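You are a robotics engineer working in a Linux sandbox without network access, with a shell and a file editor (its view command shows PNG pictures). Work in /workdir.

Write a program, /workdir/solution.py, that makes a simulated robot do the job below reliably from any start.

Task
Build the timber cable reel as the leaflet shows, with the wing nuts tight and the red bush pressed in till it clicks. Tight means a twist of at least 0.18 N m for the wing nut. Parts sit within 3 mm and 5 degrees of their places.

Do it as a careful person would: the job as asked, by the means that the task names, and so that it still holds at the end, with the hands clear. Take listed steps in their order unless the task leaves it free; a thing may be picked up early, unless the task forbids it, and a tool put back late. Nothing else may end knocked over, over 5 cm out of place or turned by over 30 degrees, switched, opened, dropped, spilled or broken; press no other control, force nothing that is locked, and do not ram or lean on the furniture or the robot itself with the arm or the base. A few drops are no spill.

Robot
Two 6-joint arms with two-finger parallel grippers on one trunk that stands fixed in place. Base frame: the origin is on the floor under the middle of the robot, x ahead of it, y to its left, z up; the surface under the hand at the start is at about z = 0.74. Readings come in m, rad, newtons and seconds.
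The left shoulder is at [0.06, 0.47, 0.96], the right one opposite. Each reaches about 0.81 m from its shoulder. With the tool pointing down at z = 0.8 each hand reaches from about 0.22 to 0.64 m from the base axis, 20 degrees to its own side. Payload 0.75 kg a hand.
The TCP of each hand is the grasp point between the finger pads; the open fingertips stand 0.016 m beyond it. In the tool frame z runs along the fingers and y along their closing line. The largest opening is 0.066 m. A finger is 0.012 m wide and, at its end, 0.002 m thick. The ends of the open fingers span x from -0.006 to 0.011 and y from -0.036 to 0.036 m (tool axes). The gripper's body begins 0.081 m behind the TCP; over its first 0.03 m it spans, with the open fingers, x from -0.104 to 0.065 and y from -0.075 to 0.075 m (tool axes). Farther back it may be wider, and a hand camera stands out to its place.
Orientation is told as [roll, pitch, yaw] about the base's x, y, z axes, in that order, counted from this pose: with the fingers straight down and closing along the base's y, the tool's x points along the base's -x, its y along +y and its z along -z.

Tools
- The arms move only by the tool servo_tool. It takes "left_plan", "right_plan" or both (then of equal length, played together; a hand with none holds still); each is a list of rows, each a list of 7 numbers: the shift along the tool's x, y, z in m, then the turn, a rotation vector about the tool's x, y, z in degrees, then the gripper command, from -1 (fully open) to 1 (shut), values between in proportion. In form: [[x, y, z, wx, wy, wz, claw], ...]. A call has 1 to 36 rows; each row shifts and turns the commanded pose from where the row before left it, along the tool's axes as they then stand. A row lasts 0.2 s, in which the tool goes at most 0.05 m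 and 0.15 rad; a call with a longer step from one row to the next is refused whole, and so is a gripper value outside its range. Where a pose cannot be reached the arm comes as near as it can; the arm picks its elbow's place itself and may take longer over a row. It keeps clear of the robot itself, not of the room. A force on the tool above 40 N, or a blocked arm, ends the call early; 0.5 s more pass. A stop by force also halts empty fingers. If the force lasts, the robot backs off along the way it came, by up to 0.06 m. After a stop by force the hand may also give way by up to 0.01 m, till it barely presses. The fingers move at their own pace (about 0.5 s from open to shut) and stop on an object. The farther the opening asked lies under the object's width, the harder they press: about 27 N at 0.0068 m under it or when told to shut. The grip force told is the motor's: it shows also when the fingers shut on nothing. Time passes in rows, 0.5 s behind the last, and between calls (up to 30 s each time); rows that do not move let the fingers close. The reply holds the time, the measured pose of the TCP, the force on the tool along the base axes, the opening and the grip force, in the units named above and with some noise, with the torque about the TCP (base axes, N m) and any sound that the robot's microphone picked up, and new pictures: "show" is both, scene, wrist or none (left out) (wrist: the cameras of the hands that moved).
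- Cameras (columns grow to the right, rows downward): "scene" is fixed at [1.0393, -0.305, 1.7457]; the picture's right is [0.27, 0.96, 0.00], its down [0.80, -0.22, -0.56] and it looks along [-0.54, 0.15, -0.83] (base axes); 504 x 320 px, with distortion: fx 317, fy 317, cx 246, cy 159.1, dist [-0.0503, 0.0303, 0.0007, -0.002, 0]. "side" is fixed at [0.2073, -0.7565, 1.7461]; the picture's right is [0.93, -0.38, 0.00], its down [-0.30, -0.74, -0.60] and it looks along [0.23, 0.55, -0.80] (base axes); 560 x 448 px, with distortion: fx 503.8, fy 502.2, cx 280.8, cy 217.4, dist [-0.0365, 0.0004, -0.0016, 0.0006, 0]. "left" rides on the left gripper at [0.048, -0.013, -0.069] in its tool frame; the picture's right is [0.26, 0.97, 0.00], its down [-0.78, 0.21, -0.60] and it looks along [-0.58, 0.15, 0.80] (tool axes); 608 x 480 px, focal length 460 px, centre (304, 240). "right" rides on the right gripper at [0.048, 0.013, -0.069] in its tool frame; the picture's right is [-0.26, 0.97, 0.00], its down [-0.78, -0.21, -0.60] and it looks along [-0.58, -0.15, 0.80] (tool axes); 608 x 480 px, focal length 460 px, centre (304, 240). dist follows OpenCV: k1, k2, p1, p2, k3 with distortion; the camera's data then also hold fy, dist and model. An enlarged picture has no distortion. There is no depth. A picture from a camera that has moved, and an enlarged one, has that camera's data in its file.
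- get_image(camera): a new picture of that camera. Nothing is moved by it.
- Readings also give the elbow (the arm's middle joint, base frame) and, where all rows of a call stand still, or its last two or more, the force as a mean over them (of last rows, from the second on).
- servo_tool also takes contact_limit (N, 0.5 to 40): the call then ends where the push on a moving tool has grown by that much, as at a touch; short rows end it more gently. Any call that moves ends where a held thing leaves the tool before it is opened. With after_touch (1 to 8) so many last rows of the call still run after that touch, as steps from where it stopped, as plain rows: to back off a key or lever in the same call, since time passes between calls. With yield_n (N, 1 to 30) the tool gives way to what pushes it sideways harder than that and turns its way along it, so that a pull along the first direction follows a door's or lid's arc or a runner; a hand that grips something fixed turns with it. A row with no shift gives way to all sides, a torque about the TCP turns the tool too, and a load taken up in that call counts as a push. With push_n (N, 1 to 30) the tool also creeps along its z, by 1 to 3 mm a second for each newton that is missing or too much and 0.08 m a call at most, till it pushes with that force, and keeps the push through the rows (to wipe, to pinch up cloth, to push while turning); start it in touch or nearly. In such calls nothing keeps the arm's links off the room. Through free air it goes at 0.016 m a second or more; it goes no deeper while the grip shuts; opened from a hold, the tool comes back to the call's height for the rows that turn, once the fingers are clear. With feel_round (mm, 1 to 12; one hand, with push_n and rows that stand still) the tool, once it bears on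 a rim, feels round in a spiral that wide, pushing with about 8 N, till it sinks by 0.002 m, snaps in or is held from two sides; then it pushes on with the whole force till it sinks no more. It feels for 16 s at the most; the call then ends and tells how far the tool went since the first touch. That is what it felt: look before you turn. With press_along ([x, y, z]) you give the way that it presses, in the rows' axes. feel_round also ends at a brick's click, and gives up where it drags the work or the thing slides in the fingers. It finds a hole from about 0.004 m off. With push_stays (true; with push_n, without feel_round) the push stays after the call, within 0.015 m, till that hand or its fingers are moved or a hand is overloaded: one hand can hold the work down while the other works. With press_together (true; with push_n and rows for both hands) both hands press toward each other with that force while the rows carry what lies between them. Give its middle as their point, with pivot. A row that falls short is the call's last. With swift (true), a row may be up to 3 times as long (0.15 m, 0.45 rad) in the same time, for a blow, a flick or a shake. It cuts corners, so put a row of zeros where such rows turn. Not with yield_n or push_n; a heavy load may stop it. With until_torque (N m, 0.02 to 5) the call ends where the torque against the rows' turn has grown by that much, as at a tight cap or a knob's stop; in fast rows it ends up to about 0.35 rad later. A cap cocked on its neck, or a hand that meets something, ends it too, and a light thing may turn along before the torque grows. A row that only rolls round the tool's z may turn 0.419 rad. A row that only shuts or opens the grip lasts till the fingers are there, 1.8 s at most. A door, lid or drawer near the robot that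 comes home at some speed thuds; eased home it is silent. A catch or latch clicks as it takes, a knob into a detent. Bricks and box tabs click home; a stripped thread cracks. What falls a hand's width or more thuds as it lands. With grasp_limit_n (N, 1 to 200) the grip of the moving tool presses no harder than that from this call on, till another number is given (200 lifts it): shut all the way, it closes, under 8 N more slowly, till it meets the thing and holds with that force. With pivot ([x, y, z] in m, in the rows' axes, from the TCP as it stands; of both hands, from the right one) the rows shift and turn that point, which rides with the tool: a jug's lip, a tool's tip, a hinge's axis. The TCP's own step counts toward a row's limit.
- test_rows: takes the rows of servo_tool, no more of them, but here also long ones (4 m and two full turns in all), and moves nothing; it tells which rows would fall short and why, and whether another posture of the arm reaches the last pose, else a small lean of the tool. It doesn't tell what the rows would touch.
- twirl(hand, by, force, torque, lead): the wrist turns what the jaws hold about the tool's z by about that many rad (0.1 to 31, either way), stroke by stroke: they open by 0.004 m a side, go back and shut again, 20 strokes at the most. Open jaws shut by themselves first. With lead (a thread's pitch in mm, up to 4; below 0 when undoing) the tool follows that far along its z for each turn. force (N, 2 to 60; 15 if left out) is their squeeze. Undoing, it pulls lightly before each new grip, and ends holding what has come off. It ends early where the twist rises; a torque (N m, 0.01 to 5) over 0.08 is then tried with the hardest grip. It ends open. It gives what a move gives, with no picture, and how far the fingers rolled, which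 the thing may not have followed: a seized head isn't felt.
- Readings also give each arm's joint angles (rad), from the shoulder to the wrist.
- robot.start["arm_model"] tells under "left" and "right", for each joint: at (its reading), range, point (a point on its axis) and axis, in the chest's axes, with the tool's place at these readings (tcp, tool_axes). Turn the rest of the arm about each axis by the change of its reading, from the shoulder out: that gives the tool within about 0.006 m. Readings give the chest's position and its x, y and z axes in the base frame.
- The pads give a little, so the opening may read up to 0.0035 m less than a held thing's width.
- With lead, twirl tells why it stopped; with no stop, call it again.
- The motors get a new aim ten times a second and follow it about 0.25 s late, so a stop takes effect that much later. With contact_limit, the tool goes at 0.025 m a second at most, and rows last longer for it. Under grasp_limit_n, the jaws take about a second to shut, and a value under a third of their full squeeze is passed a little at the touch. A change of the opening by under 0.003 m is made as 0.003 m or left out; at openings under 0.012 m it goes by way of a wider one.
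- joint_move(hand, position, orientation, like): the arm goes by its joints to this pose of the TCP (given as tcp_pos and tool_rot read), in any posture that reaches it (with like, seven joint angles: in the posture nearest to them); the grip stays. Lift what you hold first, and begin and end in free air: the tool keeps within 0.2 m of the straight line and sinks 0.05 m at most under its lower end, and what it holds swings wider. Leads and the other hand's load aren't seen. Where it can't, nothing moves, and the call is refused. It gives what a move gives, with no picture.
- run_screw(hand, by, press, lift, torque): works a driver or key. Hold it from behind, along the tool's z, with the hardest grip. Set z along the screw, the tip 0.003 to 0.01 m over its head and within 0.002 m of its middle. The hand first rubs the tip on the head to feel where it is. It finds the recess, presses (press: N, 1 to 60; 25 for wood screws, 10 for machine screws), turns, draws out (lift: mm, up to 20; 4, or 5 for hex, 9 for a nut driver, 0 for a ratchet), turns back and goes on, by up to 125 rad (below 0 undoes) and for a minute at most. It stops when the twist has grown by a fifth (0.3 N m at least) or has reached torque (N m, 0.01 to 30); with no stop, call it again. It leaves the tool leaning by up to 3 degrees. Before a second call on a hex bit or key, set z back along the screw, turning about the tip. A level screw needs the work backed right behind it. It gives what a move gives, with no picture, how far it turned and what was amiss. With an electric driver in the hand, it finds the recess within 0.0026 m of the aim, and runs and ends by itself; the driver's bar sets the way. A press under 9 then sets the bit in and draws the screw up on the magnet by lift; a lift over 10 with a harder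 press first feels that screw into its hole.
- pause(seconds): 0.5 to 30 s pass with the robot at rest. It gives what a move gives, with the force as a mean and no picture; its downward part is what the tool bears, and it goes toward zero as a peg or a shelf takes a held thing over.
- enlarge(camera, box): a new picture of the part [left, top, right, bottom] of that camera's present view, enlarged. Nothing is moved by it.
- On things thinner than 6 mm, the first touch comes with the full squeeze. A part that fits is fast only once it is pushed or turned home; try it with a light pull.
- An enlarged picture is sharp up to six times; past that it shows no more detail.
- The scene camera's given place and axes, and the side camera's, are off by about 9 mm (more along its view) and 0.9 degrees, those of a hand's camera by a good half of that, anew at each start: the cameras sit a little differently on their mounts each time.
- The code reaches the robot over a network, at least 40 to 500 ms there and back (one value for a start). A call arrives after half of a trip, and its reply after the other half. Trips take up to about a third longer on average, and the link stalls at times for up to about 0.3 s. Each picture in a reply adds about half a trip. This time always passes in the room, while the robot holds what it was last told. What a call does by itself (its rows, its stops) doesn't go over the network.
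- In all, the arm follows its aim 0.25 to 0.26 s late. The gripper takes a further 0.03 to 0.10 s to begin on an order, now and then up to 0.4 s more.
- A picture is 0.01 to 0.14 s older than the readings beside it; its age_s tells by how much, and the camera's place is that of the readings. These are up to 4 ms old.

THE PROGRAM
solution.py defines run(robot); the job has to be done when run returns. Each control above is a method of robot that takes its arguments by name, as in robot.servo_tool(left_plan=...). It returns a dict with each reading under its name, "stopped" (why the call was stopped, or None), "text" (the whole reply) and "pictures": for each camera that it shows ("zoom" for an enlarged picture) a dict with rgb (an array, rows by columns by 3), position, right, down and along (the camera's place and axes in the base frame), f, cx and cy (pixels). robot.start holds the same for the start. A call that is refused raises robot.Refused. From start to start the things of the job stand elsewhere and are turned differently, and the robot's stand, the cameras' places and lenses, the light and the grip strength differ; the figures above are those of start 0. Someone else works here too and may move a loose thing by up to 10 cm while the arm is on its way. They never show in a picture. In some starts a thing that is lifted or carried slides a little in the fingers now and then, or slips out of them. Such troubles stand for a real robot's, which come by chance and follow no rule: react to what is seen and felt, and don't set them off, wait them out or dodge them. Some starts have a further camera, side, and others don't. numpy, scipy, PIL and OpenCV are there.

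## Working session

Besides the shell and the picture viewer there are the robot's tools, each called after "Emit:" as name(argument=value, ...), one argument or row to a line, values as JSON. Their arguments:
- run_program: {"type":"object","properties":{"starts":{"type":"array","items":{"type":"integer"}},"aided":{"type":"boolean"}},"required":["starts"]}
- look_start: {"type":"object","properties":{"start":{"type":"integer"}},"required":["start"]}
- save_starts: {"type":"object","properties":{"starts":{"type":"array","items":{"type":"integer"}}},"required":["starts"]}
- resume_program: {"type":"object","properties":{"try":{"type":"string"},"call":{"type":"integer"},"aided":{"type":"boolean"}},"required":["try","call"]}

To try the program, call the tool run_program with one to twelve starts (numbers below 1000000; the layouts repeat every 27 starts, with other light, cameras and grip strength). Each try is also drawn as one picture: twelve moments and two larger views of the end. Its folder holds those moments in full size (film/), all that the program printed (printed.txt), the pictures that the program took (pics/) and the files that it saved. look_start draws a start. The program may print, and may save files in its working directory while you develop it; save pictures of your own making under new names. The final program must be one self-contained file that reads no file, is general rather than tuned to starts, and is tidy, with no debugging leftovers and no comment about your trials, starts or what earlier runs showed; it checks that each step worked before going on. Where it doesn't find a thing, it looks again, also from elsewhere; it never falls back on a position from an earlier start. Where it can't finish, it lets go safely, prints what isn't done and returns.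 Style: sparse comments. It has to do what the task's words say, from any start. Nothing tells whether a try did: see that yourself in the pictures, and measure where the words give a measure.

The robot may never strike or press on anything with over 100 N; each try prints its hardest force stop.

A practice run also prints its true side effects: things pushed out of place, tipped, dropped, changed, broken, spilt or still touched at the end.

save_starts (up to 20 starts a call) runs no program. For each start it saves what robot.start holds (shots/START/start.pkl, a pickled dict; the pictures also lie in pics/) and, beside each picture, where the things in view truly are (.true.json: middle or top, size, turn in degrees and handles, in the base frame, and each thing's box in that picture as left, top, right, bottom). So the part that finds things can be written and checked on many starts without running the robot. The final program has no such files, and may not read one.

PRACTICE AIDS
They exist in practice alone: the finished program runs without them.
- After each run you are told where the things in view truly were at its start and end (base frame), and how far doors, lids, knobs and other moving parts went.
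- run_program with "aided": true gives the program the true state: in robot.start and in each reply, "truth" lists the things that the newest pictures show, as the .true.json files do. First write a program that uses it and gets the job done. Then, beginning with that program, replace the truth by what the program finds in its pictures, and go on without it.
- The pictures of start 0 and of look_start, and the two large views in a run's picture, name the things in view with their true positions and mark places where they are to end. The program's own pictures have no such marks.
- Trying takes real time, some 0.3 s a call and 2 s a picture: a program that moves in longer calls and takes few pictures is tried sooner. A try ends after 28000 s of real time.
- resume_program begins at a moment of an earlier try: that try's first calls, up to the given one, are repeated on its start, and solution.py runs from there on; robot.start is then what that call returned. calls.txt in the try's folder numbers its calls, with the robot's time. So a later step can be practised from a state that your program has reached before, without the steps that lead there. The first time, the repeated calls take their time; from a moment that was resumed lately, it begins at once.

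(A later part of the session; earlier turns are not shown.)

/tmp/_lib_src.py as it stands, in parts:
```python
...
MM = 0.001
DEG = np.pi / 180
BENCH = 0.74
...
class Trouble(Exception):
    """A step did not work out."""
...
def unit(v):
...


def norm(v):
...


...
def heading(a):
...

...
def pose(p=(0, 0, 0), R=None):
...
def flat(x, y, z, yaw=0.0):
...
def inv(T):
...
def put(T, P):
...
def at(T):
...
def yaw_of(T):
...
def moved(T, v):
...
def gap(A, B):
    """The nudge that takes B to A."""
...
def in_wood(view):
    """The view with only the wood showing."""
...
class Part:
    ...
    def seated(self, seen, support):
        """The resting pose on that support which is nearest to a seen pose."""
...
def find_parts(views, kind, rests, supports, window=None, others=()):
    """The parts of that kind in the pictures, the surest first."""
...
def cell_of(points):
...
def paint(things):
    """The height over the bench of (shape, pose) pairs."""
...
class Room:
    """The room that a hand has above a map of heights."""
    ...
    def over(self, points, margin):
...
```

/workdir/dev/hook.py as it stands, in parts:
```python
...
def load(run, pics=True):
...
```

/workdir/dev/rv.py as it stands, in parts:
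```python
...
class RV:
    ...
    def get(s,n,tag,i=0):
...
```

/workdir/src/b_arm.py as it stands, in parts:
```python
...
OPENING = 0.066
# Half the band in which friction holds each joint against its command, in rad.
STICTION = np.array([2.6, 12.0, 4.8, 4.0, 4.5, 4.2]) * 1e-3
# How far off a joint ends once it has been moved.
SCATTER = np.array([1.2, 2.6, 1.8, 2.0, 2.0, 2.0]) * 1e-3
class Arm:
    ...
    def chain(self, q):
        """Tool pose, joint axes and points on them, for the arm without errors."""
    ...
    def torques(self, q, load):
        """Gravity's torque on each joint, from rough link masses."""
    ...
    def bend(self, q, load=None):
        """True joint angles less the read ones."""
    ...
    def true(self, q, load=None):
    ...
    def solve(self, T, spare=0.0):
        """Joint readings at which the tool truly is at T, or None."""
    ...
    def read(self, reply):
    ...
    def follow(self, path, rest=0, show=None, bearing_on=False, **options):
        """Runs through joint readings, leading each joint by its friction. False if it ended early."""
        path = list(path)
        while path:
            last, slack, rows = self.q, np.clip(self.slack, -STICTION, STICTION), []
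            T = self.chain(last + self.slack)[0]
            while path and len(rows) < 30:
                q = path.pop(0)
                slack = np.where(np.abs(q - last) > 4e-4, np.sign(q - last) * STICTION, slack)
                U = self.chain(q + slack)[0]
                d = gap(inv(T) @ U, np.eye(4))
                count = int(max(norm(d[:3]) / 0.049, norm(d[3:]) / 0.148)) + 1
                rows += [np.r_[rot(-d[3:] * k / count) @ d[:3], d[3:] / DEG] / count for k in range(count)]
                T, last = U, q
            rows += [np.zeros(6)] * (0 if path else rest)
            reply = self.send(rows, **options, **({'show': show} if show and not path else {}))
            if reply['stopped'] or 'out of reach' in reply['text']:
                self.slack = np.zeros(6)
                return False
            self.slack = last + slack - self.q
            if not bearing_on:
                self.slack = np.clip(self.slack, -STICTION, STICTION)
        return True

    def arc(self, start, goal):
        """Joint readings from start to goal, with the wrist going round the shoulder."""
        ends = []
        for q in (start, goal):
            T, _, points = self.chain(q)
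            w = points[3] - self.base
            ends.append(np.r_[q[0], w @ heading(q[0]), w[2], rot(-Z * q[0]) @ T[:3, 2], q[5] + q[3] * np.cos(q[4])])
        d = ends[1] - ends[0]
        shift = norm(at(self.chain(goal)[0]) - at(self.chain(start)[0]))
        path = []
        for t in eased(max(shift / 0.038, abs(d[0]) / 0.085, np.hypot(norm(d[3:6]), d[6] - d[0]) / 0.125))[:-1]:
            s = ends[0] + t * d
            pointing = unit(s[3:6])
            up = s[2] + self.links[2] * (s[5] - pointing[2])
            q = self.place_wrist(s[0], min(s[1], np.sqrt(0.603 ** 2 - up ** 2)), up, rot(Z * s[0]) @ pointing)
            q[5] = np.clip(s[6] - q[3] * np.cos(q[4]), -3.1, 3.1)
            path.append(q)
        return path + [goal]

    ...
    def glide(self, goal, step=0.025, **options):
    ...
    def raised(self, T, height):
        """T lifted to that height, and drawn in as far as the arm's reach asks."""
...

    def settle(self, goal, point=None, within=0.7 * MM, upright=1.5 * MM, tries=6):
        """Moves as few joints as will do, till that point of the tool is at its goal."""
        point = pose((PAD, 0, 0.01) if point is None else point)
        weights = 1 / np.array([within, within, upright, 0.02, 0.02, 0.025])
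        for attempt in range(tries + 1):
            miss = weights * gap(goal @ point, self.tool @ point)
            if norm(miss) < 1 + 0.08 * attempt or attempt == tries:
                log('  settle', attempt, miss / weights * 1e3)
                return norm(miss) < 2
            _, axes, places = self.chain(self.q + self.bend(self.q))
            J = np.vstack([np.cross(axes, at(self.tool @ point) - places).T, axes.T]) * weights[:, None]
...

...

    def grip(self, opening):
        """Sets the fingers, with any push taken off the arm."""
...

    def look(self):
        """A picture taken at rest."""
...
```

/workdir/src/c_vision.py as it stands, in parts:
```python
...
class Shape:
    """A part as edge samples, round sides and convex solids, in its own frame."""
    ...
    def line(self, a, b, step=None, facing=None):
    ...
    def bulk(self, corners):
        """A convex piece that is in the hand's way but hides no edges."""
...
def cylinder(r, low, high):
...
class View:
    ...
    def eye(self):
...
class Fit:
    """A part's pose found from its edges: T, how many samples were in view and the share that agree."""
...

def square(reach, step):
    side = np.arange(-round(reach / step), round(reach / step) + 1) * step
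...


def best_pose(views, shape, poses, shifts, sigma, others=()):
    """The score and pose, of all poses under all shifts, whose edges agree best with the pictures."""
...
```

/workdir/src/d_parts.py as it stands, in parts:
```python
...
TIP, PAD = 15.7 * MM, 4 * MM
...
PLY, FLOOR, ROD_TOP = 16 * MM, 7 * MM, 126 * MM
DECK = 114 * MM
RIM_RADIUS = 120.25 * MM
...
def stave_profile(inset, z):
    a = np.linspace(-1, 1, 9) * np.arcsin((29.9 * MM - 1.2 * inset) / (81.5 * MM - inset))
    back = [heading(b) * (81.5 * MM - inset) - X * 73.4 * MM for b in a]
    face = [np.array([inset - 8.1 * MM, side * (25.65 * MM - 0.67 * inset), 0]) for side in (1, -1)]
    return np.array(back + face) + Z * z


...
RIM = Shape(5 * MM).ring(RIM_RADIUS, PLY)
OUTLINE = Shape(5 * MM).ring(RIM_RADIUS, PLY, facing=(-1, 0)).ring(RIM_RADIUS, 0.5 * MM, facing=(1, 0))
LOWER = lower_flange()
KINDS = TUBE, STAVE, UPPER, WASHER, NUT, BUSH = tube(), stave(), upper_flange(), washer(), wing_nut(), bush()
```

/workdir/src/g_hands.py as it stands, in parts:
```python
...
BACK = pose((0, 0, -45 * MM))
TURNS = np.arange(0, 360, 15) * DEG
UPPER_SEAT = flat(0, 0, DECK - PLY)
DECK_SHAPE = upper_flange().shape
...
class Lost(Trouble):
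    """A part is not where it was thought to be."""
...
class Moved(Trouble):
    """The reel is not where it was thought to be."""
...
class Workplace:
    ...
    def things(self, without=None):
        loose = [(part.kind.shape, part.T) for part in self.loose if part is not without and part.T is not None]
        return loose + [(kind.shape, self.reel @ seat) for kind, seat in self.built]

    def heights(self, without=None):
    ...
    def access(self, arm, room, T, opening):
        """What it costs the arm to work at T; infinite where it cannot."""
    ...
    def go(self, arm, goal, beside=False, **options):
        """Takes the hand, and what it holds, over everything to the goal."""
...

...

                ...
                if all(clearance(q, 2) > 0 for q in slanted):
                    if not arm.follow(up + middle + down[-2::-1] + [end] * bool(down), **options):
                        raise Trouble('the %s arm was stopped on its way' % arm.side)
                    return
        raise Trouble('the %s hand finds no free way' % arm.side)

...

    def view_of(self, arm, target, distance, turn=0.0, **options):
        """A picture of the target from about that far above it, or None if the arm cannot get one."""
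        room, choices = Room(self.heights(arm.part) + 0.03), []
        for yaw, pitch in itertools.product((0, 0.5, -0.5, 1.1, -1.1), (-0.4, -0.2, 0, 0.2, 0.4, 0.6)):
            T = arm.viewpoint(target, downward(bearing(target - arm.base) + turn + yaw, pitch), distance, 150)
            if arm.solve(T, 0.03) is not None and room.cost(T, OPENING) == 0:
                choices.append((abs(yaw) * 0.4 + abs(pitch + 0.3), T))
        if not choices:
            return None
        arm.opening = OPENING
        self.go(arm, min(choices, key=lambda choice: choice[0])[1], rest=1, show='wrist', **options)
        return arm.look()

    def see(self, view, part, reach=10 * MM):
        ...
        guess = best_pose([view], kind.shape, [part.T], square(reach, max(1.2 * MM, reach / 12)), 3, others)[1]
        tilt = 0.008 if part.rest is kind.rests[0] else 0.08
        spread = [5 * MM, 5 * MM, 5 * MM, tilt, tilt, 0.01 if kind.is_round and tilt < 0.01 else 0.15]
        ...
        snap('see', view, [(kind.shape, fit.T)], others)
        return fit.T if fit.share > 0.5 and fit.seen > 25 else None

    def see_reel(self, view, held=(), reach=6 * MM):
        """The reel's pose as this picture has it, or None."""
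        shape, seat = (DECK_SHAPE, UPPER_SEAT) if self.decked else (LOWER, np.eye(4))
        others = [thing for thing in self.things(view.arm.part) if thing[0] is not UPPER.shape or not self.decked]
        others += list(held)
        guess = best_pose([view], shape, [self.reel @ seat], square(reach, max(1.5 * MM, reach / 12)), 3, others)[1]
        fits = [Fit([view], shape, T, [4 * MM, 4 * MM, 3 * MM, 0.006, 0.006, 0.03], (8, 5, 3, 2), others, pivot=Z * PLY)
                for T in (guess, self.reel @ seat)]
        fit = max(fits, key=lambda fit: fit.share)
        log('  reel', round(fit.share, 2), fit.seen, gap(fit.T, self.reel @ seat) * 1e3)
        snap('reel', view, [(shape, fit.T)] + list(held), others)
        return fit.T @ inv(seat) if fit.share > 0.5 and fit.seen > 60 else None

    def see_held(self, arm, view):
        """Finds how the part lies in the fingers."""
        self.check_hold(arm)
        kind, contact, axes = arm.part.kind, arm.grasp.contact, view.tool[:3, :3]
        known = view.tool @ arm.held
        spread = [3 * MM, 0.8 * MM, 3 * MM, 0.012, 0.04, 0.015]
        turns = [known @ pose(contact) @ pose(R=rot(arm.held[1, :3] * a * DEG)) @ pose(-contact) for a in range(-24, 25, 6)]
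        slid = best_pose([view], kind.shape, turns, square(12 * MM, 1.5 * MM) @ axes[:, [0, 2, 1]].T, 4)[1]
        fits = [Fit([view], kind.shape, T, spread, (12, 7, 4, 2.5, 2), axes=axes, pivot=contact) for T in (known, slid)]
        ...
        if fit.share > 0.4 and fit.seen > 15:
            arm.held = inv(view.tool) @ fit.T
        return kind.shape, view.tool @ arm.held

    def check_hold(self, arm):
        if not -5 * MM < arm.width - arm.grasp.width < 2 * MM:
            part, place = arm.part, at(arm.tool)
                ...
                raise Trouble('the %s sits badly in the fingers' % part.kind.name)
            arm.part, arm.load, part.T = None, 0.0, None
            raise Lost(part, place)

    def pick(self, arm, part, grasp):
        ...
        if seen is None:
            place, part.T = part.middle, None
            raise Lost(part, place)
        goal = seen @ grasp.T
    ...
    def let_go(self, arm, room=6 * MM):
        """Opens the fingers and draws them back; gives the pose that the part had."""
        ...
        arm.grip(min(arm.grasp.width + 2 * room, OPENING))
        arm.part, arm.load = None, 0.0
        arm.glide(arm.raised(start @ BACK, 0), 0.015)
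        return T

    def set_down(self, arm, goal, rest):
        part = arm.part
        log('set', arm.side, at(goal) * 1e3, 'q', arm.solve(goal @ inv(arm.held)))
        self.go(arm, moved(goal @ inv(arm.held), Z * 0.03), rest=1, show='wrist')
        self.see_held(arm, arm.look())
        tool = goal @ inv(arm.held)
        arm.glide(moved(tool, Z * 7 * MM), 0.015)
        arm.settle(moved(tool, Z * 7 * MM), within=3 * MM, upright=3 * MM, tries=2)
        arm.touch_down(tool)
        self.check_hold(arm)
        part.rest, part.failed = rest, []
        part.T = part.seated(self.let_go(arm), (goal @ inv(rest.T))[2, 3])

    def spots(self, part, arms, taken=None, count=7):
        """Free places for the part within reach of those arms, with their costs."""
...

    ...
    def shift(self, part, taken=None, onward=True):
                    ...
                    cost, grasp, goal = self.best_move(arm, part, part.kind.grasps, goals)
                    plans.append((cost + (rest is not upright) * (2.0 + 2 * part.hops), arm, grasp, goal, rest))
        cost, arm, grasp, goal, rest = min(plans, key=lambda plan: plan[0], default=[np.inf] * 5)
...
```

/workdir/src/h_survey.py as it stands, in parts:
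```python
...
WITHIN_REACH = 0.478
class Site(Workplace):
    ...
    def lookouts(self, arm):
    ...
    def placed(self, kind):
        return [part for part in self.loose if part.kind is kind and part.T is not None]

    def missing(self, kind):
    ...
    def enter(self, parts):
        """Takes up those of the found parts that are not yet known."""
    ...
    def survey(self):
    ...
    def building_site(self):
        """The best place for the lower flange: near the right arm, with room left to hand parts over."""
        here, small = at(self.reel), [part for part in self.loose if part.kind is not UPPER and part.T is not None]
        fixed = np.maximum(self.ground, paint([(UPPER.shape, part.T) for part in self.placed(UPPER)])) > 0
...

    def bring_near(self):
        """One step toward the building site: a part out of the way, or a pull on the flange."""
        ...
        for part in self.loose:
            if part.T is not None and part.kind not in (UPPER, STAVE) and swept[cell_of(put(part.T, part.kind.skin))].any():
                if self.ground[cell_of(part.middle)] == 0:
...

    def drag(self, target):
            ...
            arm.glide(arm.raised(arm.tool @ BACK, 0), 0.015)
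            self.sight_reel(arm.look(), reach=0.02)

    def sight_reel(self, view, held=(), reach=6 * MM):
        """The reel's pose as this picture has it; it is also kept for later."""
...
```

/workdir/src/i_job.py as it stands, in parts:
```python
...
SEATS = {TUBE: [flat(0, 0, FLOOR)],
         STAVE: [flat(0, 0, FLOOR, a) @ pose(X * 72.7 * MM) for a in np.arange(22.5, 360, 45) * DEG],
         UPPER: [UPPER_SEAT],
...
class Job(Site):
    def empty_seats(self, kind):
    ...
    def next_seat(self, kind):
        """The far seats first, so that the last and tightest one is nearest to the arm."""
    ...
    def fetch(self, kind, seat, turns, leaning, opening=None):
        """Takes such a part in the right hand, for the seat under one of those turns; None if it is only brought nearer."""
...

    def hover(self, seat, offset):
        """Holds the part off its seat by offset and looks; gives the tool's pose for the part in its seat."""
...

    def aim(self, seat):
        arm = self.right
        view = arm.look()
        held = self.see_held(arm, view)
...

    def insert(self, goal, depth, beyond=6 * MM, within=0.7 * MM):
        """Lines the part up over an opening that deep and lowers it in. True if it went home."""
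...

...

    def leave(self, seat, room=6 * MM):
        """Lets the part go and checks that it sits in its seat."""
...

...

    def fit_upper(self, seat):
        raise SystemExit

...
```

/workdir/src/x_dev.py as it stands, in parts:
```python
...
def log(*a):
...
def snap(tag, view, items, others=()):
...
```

View /workdir/v/a.png

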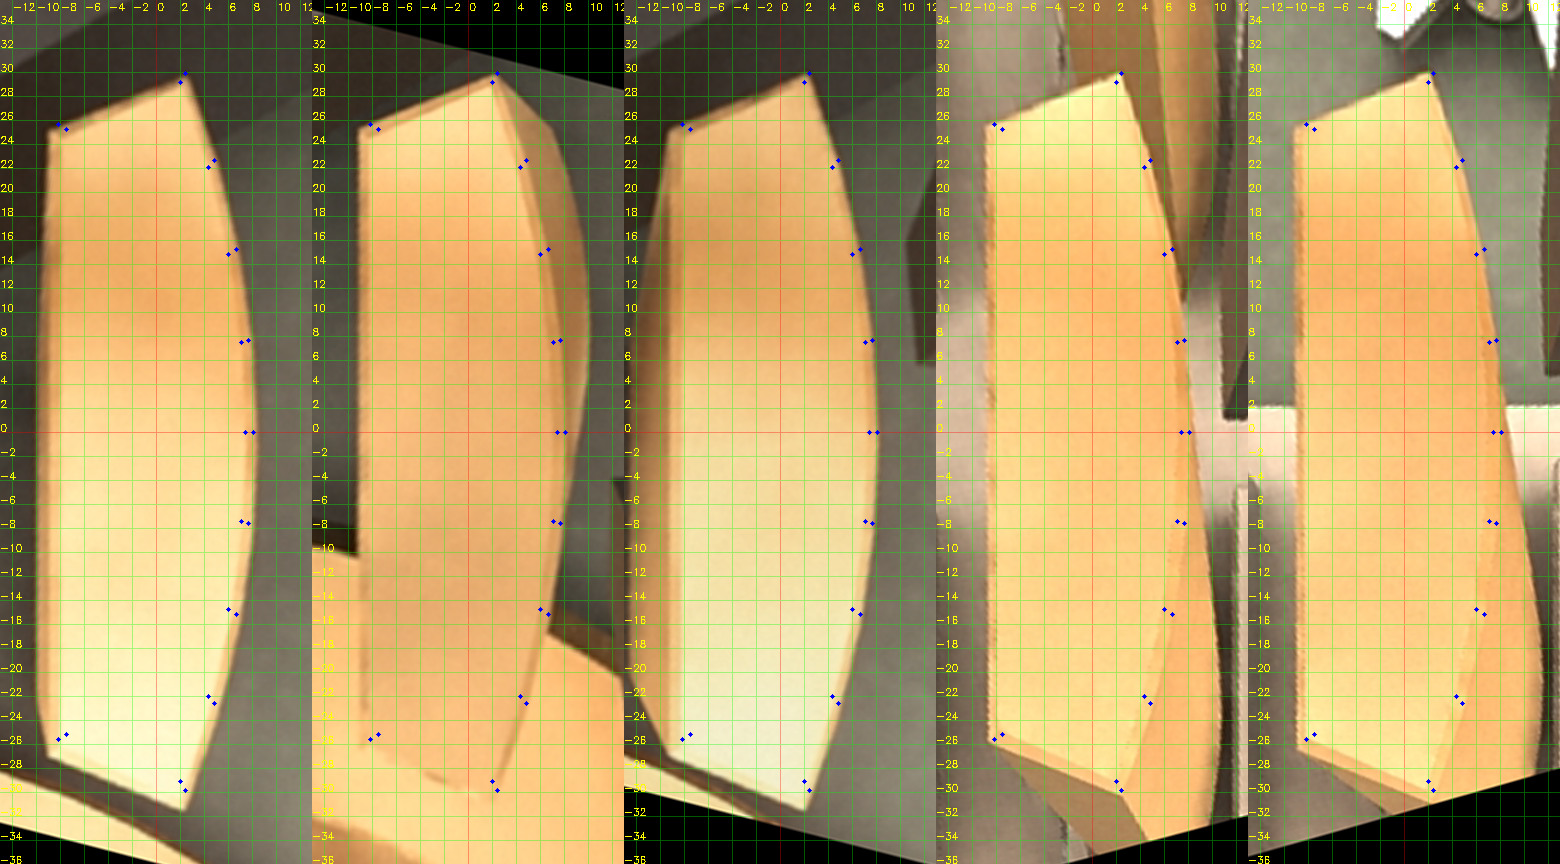

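```bash
cd /workdir; cat > dev/ed.py <<'E'
def edit(p,*pairs):
    p='/workdir/src/'+p; s=open(p).read()
    for a,b in zip(pairs[::2],pairs[1::2]):
        if isinstance(a,tuple):
            i=s.index(a[0]); j=s.index(a[1],i+1) if a[1] else len(s); s=s[:i]+b+s[j:]
        else:
            assert s.count(a)==1,(s.count(a),a); s=s.replace(a,b)
    open(p,'w').write(s)
E
cd dev; python3 - <<'E'
from ed import edit
edit('d_parts.py',
"""np.arcsin((29.9 * MM - 1.2 * inset) / (81.5 * MM - inset))
    back = [heading(b) * (81.5 * MM - inset) - X * 73.4 * MM for b in a]
    face = [np.array([inset - 8.1 * MM, side * (25.65 * MM - 0.67 * inset), 0]) for side in (1, -1)]""",
"""np.arcsin((30.4 * MM - 1.2 * inset) / (81.5 * MM - inset))
    back = [heading(b) * (81.5 * MM - inset) - X * 73.05 * MM for b in a]
    face = [np.array([inset - 8.45 * MM, side * (26.05 * MM - 0.67 * inset), 0]) for side in (1, -1)]""")
edit('b_arm.py',
"""# Half the band in which friction holds each joint against its command, in rad.
STICTION = np.array([2.6, 12.0, 4.8, 4.0, 4.5, 4.2]) * 1e-3
""","""# Half the band in which friction holds each joint against its command, in rad; the shoulder's grows with its load.
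STICTION = np.array([2.6, 2.0, 4.8, 4.0, 4.5, 4.2]) * 1e-3
SHOULDER = np.eye(6)[1]
""",
"""        while path:
            last, slack, rows = self.q, np.clip(self.slack, -STICTION, STICTION), []
""","""        band = STICTION + SHOULDER * 0.0017 * abs(self.torques(path[-1], self.load)[1])
        while path:
            last, slack, rows = self.q, np.clip(self.slack, -band, band), []
""",
"np.sign(q - last) * STICTION, slack)","np.sign(q - last) * band, slack)",
"                self.slack = np.clip(self.slack, -STICTION, STICTION)","                self.slack = np.clip(self.slack, -band, band)",
"""            q[5] = np.clip(s[6] - q[3] * np.cos(q[4]), -3.1, 3.1)
            path.append(q)""","""            q[5] = s[6] - q[3] * np.cos(q[4])
            path.append(np.clip(q, self.limits[:, 0] + 0.06, self.limits[:, 1] - 0.06))""",
("    def settle(self","    def grip(self"),
'''    def jacobian(self, q, point):
        _, axes, places = self.chain(q + self.bend(q))
        return np.vstack([np.cross(axes, put(self.true(q), point) - places).T, axes.T])

    def dipped(self, point, z):
        """The joints as they are, but with the shoulder turned till that point of the tool is at z."""
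        q = self.q
        for _ in range(2):
            q = q + SHOULDER * (z - put(self.true(q), point)[2]) / self.jacobian(q, point)[2, 1]
        return q

    def settle(self, goal, point=(PAD, 0, 0.01), within=0.7 * MM, upright=None, tries=6):
        """Moves as few joints as will do, till that point of the tool is at its goal.

        Without upright, the point is only lined up, so that the shoulder alone will lower it to the goal."""
        weights = 1 / np.array([within, within, upright or 1, 0.02, 0.02, 0.025])
        for attempt in range(tries + 1):
            q = self.q if upright else self.dipped(point, put(goal, point)[2])
            miss = weights * gap(goal @ pose(point), self.true(q) @ pose(point))
            if norm(miss) < 1 + 0.1 * attempt or attempt == tries:
                log('  settle', attempt, miss / weights * 1e3, round((self.tool[2, 3] - goal[2, 3]) * 1e3, 1))
                return
            J = self.jacobian(q, point)
            J = (J if upright else J - np.outer(J[:, 1], J[2] / J[2, 1])) * weights[:, None]
            choices = []
            for moving in itertools.product((0, 1), repeat=6):
                step = np.linalg.solve((J * moving).T @ (J * moving) + 300 * np.eye(6), (J * moving).T @ miss)
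                choices.append((norm(miss - J @ step) ** 2 + norm(J * moving * SCATTER) ** 2, step))
            step = min(choices[1:], key=lambda choice: choice[0])[1]
            if not upright and put(self.true(self.q + step), point)[2] < put(goal, point)[2] + 1.5 * MM:
                step -= SHOULDER * 0.006
            self.follow([self.q + step])

    def poise(self, goal, point, height):
        """The pose from which the shoulder alone lowers that point of the tool by height to its goal."""
        q = self.solve(goal, -0.06)
        if q is None:
            raise Trouble('the %s hand does not reach there' % self.side)
        return self.true(q + SHOULDER * height / self.jacobian(q, point)[2, 1])

    def dip(self, point, z, beyond, step=4 * MM):
        """Lowers that point to z by the shoulder alone, and gives its height once it is there or borne."""
        start = self.q
        for extra in np.arange(0, beyond + 1e-6, step):
            aim = self.dipped(point, z - extra)
            self.follow([start + SHOULDER * (aim - start)], bearing_on=True)
            height = put(self.tool, point)[2]
            if height < z + 1.5 * MM:
                break
        log('  dip', extra * 1e3, round((height - z) * 1e3, 1))
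        return height

    def press(self, goal, beyond, step=0.008):
        """Goes to the goal and bears down; gives how far above the goal the tool stays."""
        path = self.line(self.tool, goal, step)
        lever = self.jacobian(path[-1], np.zeros(3))[2]
        push = np.array([0, lever[1], 0.6 * lever[2], 0, 0, 0])
        self.follow(path + [path[-1] - push * beyond / (push @ lever)], bearing_on=True)
        return self.tool[2, 3] - goal[2, 3]

    def touch_down(self, goal):
        """Goes down to the goal and on, till something bears the tool."""
        self.glide(moved(goal, Z * 2 * MM), 0.008)
        start = self.q
        for beyond in np.arange(3, 20, 4) * MM:
            aim = self.dipped(np.zeros(3), goal[2, 3] - beyond)
            self.follow([start + SHOULDER * (aim - start)], bearing_on=True)
            if self.tool[2, 3] - goal[2, 3] + beyond > 3.5 * MM:
                break
        log('  touch', beyond * 1e3, gap(self.tool, goal) * 1e3)
        return self.tool[2, 3] - goal[2, 3]

''')
edit('c_vision.py','def square(reach, step):',
'''def ranged(T, prior, point, eye, spread, axes=np.eye(3)):
    """T slid along the line of sight toward the prior, since size tells the range only roughly."""
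    sight, off = unit(put(T, point) - eye), put(T, point) - put(prior, point)
    a, b = sight @ axes / spread, off @ axes / spread
    return moved(T, sight * np.clip(-(a @ b) / (a @ a + (2.2 * MM) ** -2), -4 * MM, 4 * MM))


def square(reach, step):''')
edit('g_hands.py',
"        return fit.T if fit.share > 0.5 and fit.seen > 25 else None",
"""        if fit.share > 0.5 and fit.seen > 25:
            return ranged(fit.T, part.T, kind.grasps[0].contact, view.eye, np.array([1, 1, 1.2 * MM]))""",
"            arm.held = inv(view.tool) @ fit.T\n",
"            arm.held = inv(view.tool) @ ranged(fit.T, known, contact, view.eye, np.array([1.5, 1, 2.5]) * MM, axes)\n",
"if fit.share > 0.5 and fit.seen > 60 else None","if fit.share > 0.68 and fit.seen > 40 else None",
"def view_of(self, arm, target, distance, turn=0.0, **options):","def view_of(self, arm, target, distance, turn=0.0, lean=-0.3, **options):",
"(-0.4, -0.2, 0, 0.2, 0.4, 0.6)):","np.arange(-0.4, 0.9, 0.2)):",
"abs(pitch + 0.3), T))","abs(pitch - lean), T))",
"""        arm.opening = OPENING
        self.go(arm, min(choices""","""        arm.opening = OPENING if arm.part is None else 0
        self.go(arm, min(choices""",
"""                    plans.append((cost + (rest is not upright) * (2.0 + 2 * part.hops), arm, grasp, goal, rest))""",
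"""                    cost += (rest is not upright) * (2.0 + 2 * part.hops) + 0.6 * (arm is self.left)
                    plans.append((cost, arm, grasp, goal, rest))""",
"""                    if not arm.follow(up + middle + down[-2::-1] + [end] * bool(down), **options):
""","""                    if not arm.follow(up + middle + down[-2::-1] + [end] * bool(down), **options):
                        self.check_hold(arm)
""",
"        if not -5 * MM < arm.width - arm.grasp.width < 2 * MM:","        if arm.part is not None and not -5 * MM < arm.width - arm.grasp.width < 2 * MM:",
"            arm.part, arm.load, part.T = None, 0.0, None\n","            arm.part, arm.load = None, 0.0\n",
"""            place, part.T = part.middle, None
            raise Lost(part, place)""","            raise Lost(part, part.middle)",
"for part in self.loose if part is not without and part.T is not None]","for part in self.loose if part is not without and part is not self.right.part]",
"""        tilt = 0.008 if part""","""        tilt = 0.008 if part""",
("    def set_down(self","    def spots(self"),
'''    def set_down(self, arm, goal, rest):
        part = arm.part
        log('set', arm.side, at(goal) * 1e3, 'q', arm.solve(goal @ inv(arm.held)))
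        self.go(arm, moved(goal @ inv(arm.held), Z * 0.03), rest=1, show='wrist')
        self.see_held(arm, arm.look())
        tool = goal @ inv(arm.held)
        arm.glide(moved(tool, Z * 7 * MM), 0.015)
        arm.settle(moved(tool, Z * 7 * MM), within=3 * MM, upright=3 * MM, tries=2)
        arm.touch_down(tool)
        self.check_hold(arm)
        part.rest, part.failed = rest, []
        part.T = part.seated(self.let_go(arm), (goal @ inv(rest.T))[2, 3])

''')
edit('h_survey.py',
"if part.kind is kind and part.T is not None]","if part.kind is kind]",
"if part.kind is not UPPER and part.T is not None]","if part.kind is not UPPER]",
"if part.T is not None and part.kind not in","if part.kind not in",
"            self.sight_reel(arm.look(), reach=0.02)\n","""            self.find_reel()

    def find_reel(self):
        """Looks for the reel near its last place, and takes it to have turned by the least that fits."""
        shape, seat = (DECK_SHAPE, UPPER_SEAT) if self.decked else (LOWER, np.eye(4))
        for arm, turn in itertools.product([arm for arm in self.arms if arm.part is None], (0, 0.9, -0.9)):
            view = self.view_of(arm, at(self.reel @ seat), 0.36, turn)
            if view:
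                T = best_pose([in_wood(view)], OUTLINE, [self.reel @ seat], square(0.13, 5 * MM), 5)[1]
                T = Fit([view], RIM, T, [0.02, 0.02, 2 * MM, 0.01, 0.01, 0.001], (14, 8, 4, 2)).T
                turns = [flat(T[0, 3], T[1, 3], BENCH, yaw_of(self.reel) + a) for a in np.arange(-44, 45, 2) * DEG]
                scores = [best_pose([view], shape, [U @ seat], square(2 * MM, 2 * MM), 2.5, self.on_reel(U))[0] for U in turns]
                last, self.reel = self.reel, turns[int(np.argmax(scores))]
                try:
                    return self.sight_reel(view)
                except Moved:
                    self.reel = last
        raise Moved()

    def on_reel(self, reel):
        return [(kind.shape, reel @ seat) for kind, seat in self.built if kind is not UPPER]
""")
edit('i_job.py',
"pose(X * 72.7 * MM)","pose(X * 72.5 * MM)",
("    def insert(self","    def leave(self"),
'''    def insert(self, goal, depth, beyond=5 * MM, least=None):
        """Lines the part up over an opening that deep and lowers it in. True if it went home."""
        arm, foot = self.right, at(self.right.held)
        entry = moved(goal, Z * (depth - 1 * MM))
        above = arm.poise(entry, foot, 6 * MM)
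        arm.glide(moved(above, Z * 5 * MM), 0.012)
        arm.glide(above, 0.008)
        arm.settle(entry, foot)
        level = put(entry, foot)[2]
        entered = arm.dip(foot, level - 3.5 * MM, 8 * MM) < level - 1.2 * MM
        left = arm.press(goal, beyond, 0.005) if entered else depth
        log('  insert', entered, gap(arm.tool @ arm.held, goal @ arm.held) * 1e3)
        self.check_hold(arm)
        if left > (least or 3.5 * MM):
            arm.glide(moved(arm.tool, Z * (depth + 6 * MM - arm.tool[2, 3] + goal[2, 3])), 0.01)
        return left <= (least or 3.5 * MM)

    def lower_in(self, seat, offset, depth, aim=None, **options):
        arm, aim = self.right, aim or self.aim
        self.go(arm, moved(self.reel @ seat @ inv(arm.held), offset), rest=1, show='wrist')
        goal = aim(seat)
        for attempt in range(8):
            if self.insert(moved(goal, heading(attempt * 2.4) * (attempt > 1) * 1.5 * MM), depth, **options):
                return
            arm.glide(moved(goal, offset), 0.015, rest=1, show='wrist')
            goal = aim(seat)
        raise Trouble('the %s does not go in' % arm.part.kind.name)

''',
("    def hover(self","    def aim(self"),"",
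"""    def aim(self, seat):
""","""    def aim(self, seat):
        \"\"\"The tool's pose that seats the held part, by a look at both the part and the reel.\"\"\"
""",
"""            place, part.T = part.middle, None
            raise Lost(part, place)""","            raise Lost(part, part.middle)",
("    def fit_upper(self",None),
'''    def aim_from_aside(self, seat):
        """Like aim, but the flange hides the reel from its own hand's camera, so the left one looks."""
        arm = self.right
        self.see_held(arm, arm.look())
        view = self.view_of(self.left, at(self.reel) + Z * 0.07, 0.36, lean=0.6, beside=True)
        if view is None:
            return self.reel @ seat @ inv(arm.held)
        held = arm.tool @ arm.held
        fit = Fit([view], UPPER.shape, held, [4 * MM, 4 * MM, 3 * MM, 0.02, 0.02, 0.02], (10, 6, 3, 2))
        reel = self.see_reel(view, [(UPPER.shape, fit.T)])
        log('  aside', round(fit.share, 2), fit.seen, gap(fit.T, held) * 1e3)
        snap('aside', view, [(UPPER.shape, fit.T)])
        if reel is None:
            raise Moved()
        if fit.share > 0.6:
            self.reel = moved(self.reel, (at(reel @ seat) - at(fit.T) - at(self.reel) + at(held)) * (1, 1, 0))
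        return self.reel @ seat @ inv(arm.held)

    def fit_upper(self, seat):
        seat = self.fetch(UPPER, seat, np.arange(4) * np.pi / 2, 0.6)
        if seat is not None:
            depth = ROD_TOP - seat[2, 3]
            self.lower_in(seat, Z * (depth + 0.014), depth, self.aim_from_aside, beyond=10 * MM)
            self.leave(UPPER_SEAT @ flat(0, 0, 0, yaw_of(seat)))

    def fit_washer(self, seat):
        seat = self.fetch(WASHER, seat, TURNS, 0.2)
        if seat is not None:
            self.lower_in(seat, Z * 0.04, ROD_TOP - DECK, beyond=3 * MM)
            self.leave(seat)

    def fit_nut(self, seat):
        seat = self.fetch(NUT, seat, TURNS, 0.1)
        if seat is not None:
            raise SystemExit

    def fit_bush(self, seat):
        raise SystemExit

    def search(self, kind, place=None):
        """Looks for missing parts of that kind, lying in any way: first near that place, then all over."""
        levels = [0, 7 * MM, PLY] + [DECK] * self.decked
        rounds = [(arm, target, turn) for turn in (0, 0.9, -0.9) for arm in self.arms for target in self.lookouts(arm)]
        if place is not None:
            arm = min(self.arms, key=lambda arm: norm(place - arm.base))
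            rounds = [(arm, np.r_[place[:2], BENCH], turn) for turn in (0, 0.9)] + sorted(
                rounds, key=lambda look: norm(look[1] - place) + abs(look[2]))
        for arm, target, turn in rounds:
            view = self.view_of(arm, target, 0.38, turn)
            if view:
                found = find_parts([view], kind, kind.rests, BENCH + np.array(levels), None, self.on_reel(self.reel))
                self.enter(self.supported(part) for part in found)
                if not self.missing(kind):
                    return
        if not self.placed(kind):
            raise Trouble('a %s cannot be found' % kind.name)

    def supported(self, part):
        """The part, put on the level of what lies under it."""
        flanges = [(Shape(1).bulk(cylinder(RIM_RADIUS, 0, DECK if self.decked else PLY)), self.reel)]
        flanges += [(Shape(1).bulk(cylinder(RIM_RADIUS, 0, PLY)), other.T) for other in self.placed(UPPER)]
        level = np.maximum(np.minimum(self.ground, 8 * MM), paint(flanges))[cell_of(part.middle)]
        log('  supported', part.T[2, 3] - part.rest.T[2, 3] - BENCH, level)
        part.T = part.seated(part.T, BENCH + level)
        return part

    def step(self):
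        """Does the next piece of the job. False once nothing is left."""
        if self.top is None:
            self.survey()
            return True
        if not self.built and norm((at(self.reel) - self.right.base)[:2]) > WITHIN_REACH:
            self.bring_near()
            return True
        steps = self.fit_tube, self.fit_stave, self.fit_upper, self.fit_washer, self.fit_nut, self.fit_bush
        for kind, fit in zip(KINDS, steps):
            if self.empty_seats(kind):
                fit(self.next_seat(kind))
                return True
        return False

    def put_away(self, arm):
        """Sets down what the hand holds, at a free place."""
        part, room = arm.part, Room(self.heights(arm.part))
        goals = [(cost + (rest is not part.kind.rests[0]), flat(*spot, yaw) @ rest.T, rest)
                 for cost, spot in self.spots(part, {arm}) for yaw in TURNS for rest in {part.kind.rests[0], part.rest}]
        goals = [(cost + self.access(arm, room, goal @ inv(arm.held), arm.grasp.opening), goal, rest) for cost, goal, rest in goals]
        cost, goal, rest = min(goals, key=lambda goal: goal[0], default=[np.inf] * 3)
        if cost == np.inf:
            raise Trouble('there is no room to set the %s down' % part.kind.name)
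        self.set_down(arm, goal, rest)

    def recover(self, trouble):
        """Gets the hands clear and finds out how things stand."""
        for arm in self.arms:
            if arm.part is None and not arm.parked:
                arm.grip(min(max(arm.width + 0.012, arm.opening), OPENING))
                arm.glide(arm.raised(arm.tool @ BACK, 0), 0.015)
        if isinstance(trouble, Lost) and trouble.part in self.loose:
            self.loose.remove(trouble.part)
        if isinstance(trouble, Moved):
            self.find_reel()
        for arm in self.arms:
            if arm.part is not None:
                self.put_away(arm)
        if isinstance(trouble, Lost):
            self.search(trouble.part.kind, trouble.place)

    def work(self):
        trouble = None
        for _ in range(12):
            try:
                if trouble:
                    self.recover(trouble)
                while self.step():
                    pass
                return
            except Trouble as error:
                log('TROUBLE', repr(error))
                print(error)
                trouble = error
''')
E
cd ..; ./mk.sh src/x_dev.py; cd dev; cat > t1.py <<'E'
from rv import *
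for run in('012_start20','012_start25'):
  r=RV(run); o=[]
  for (n,tag) in r.S:
    if tag!='see': continue
    v,(T,)=r.get(n,'see')
    f=Fit([v],STAVE.shape,T,[5*MM,5*MM,5*MM,.008,.008,.15],(5,3,2),pivot=STAVE.middle)
    if f.share>.6: o.append('%d:%.1f/%.1f/%.2f'%(n,(T[2,3]-BENCH)*1e3,(f.T[2,3]-BENCH)*1e3,f.share))
  print(' '.join(o))
E
python3 t1.py
```

```text
74:10.4/10.6/0.79 92:7.5/7.4/0.92 117:8.7/8.7/0.93 119:6.7/6.7/0.89 136:7.8/8.0/0.88 154:8.2/7.7/0.83 156:8.0/8.0/0.84 178:2.4/2.4/0.89 198:9.3/9.3/0.86 200:10.5/10.9/0.83 214:6.7/6.8/0.90 251:8.5/9.0/0.88 253:7.9/7.9/0.91 272:6.9/7.2/0.91 288:13.2/13.2/0.84
130:10.3/10.2/0.81 144:0.3/0.5/0.91 171:12.4/12.4/0.86  File "<stdin>", line 155
    "            self.sight_reel(arm.look(), reach=0.02)\n","""            self.find_reel()
                                                            ^^^^^^^^^^^^^^^^^^^^^^^^^^^^^^^
SyntaxError: invalid syntax. Perhaps you forgot a comma?
```

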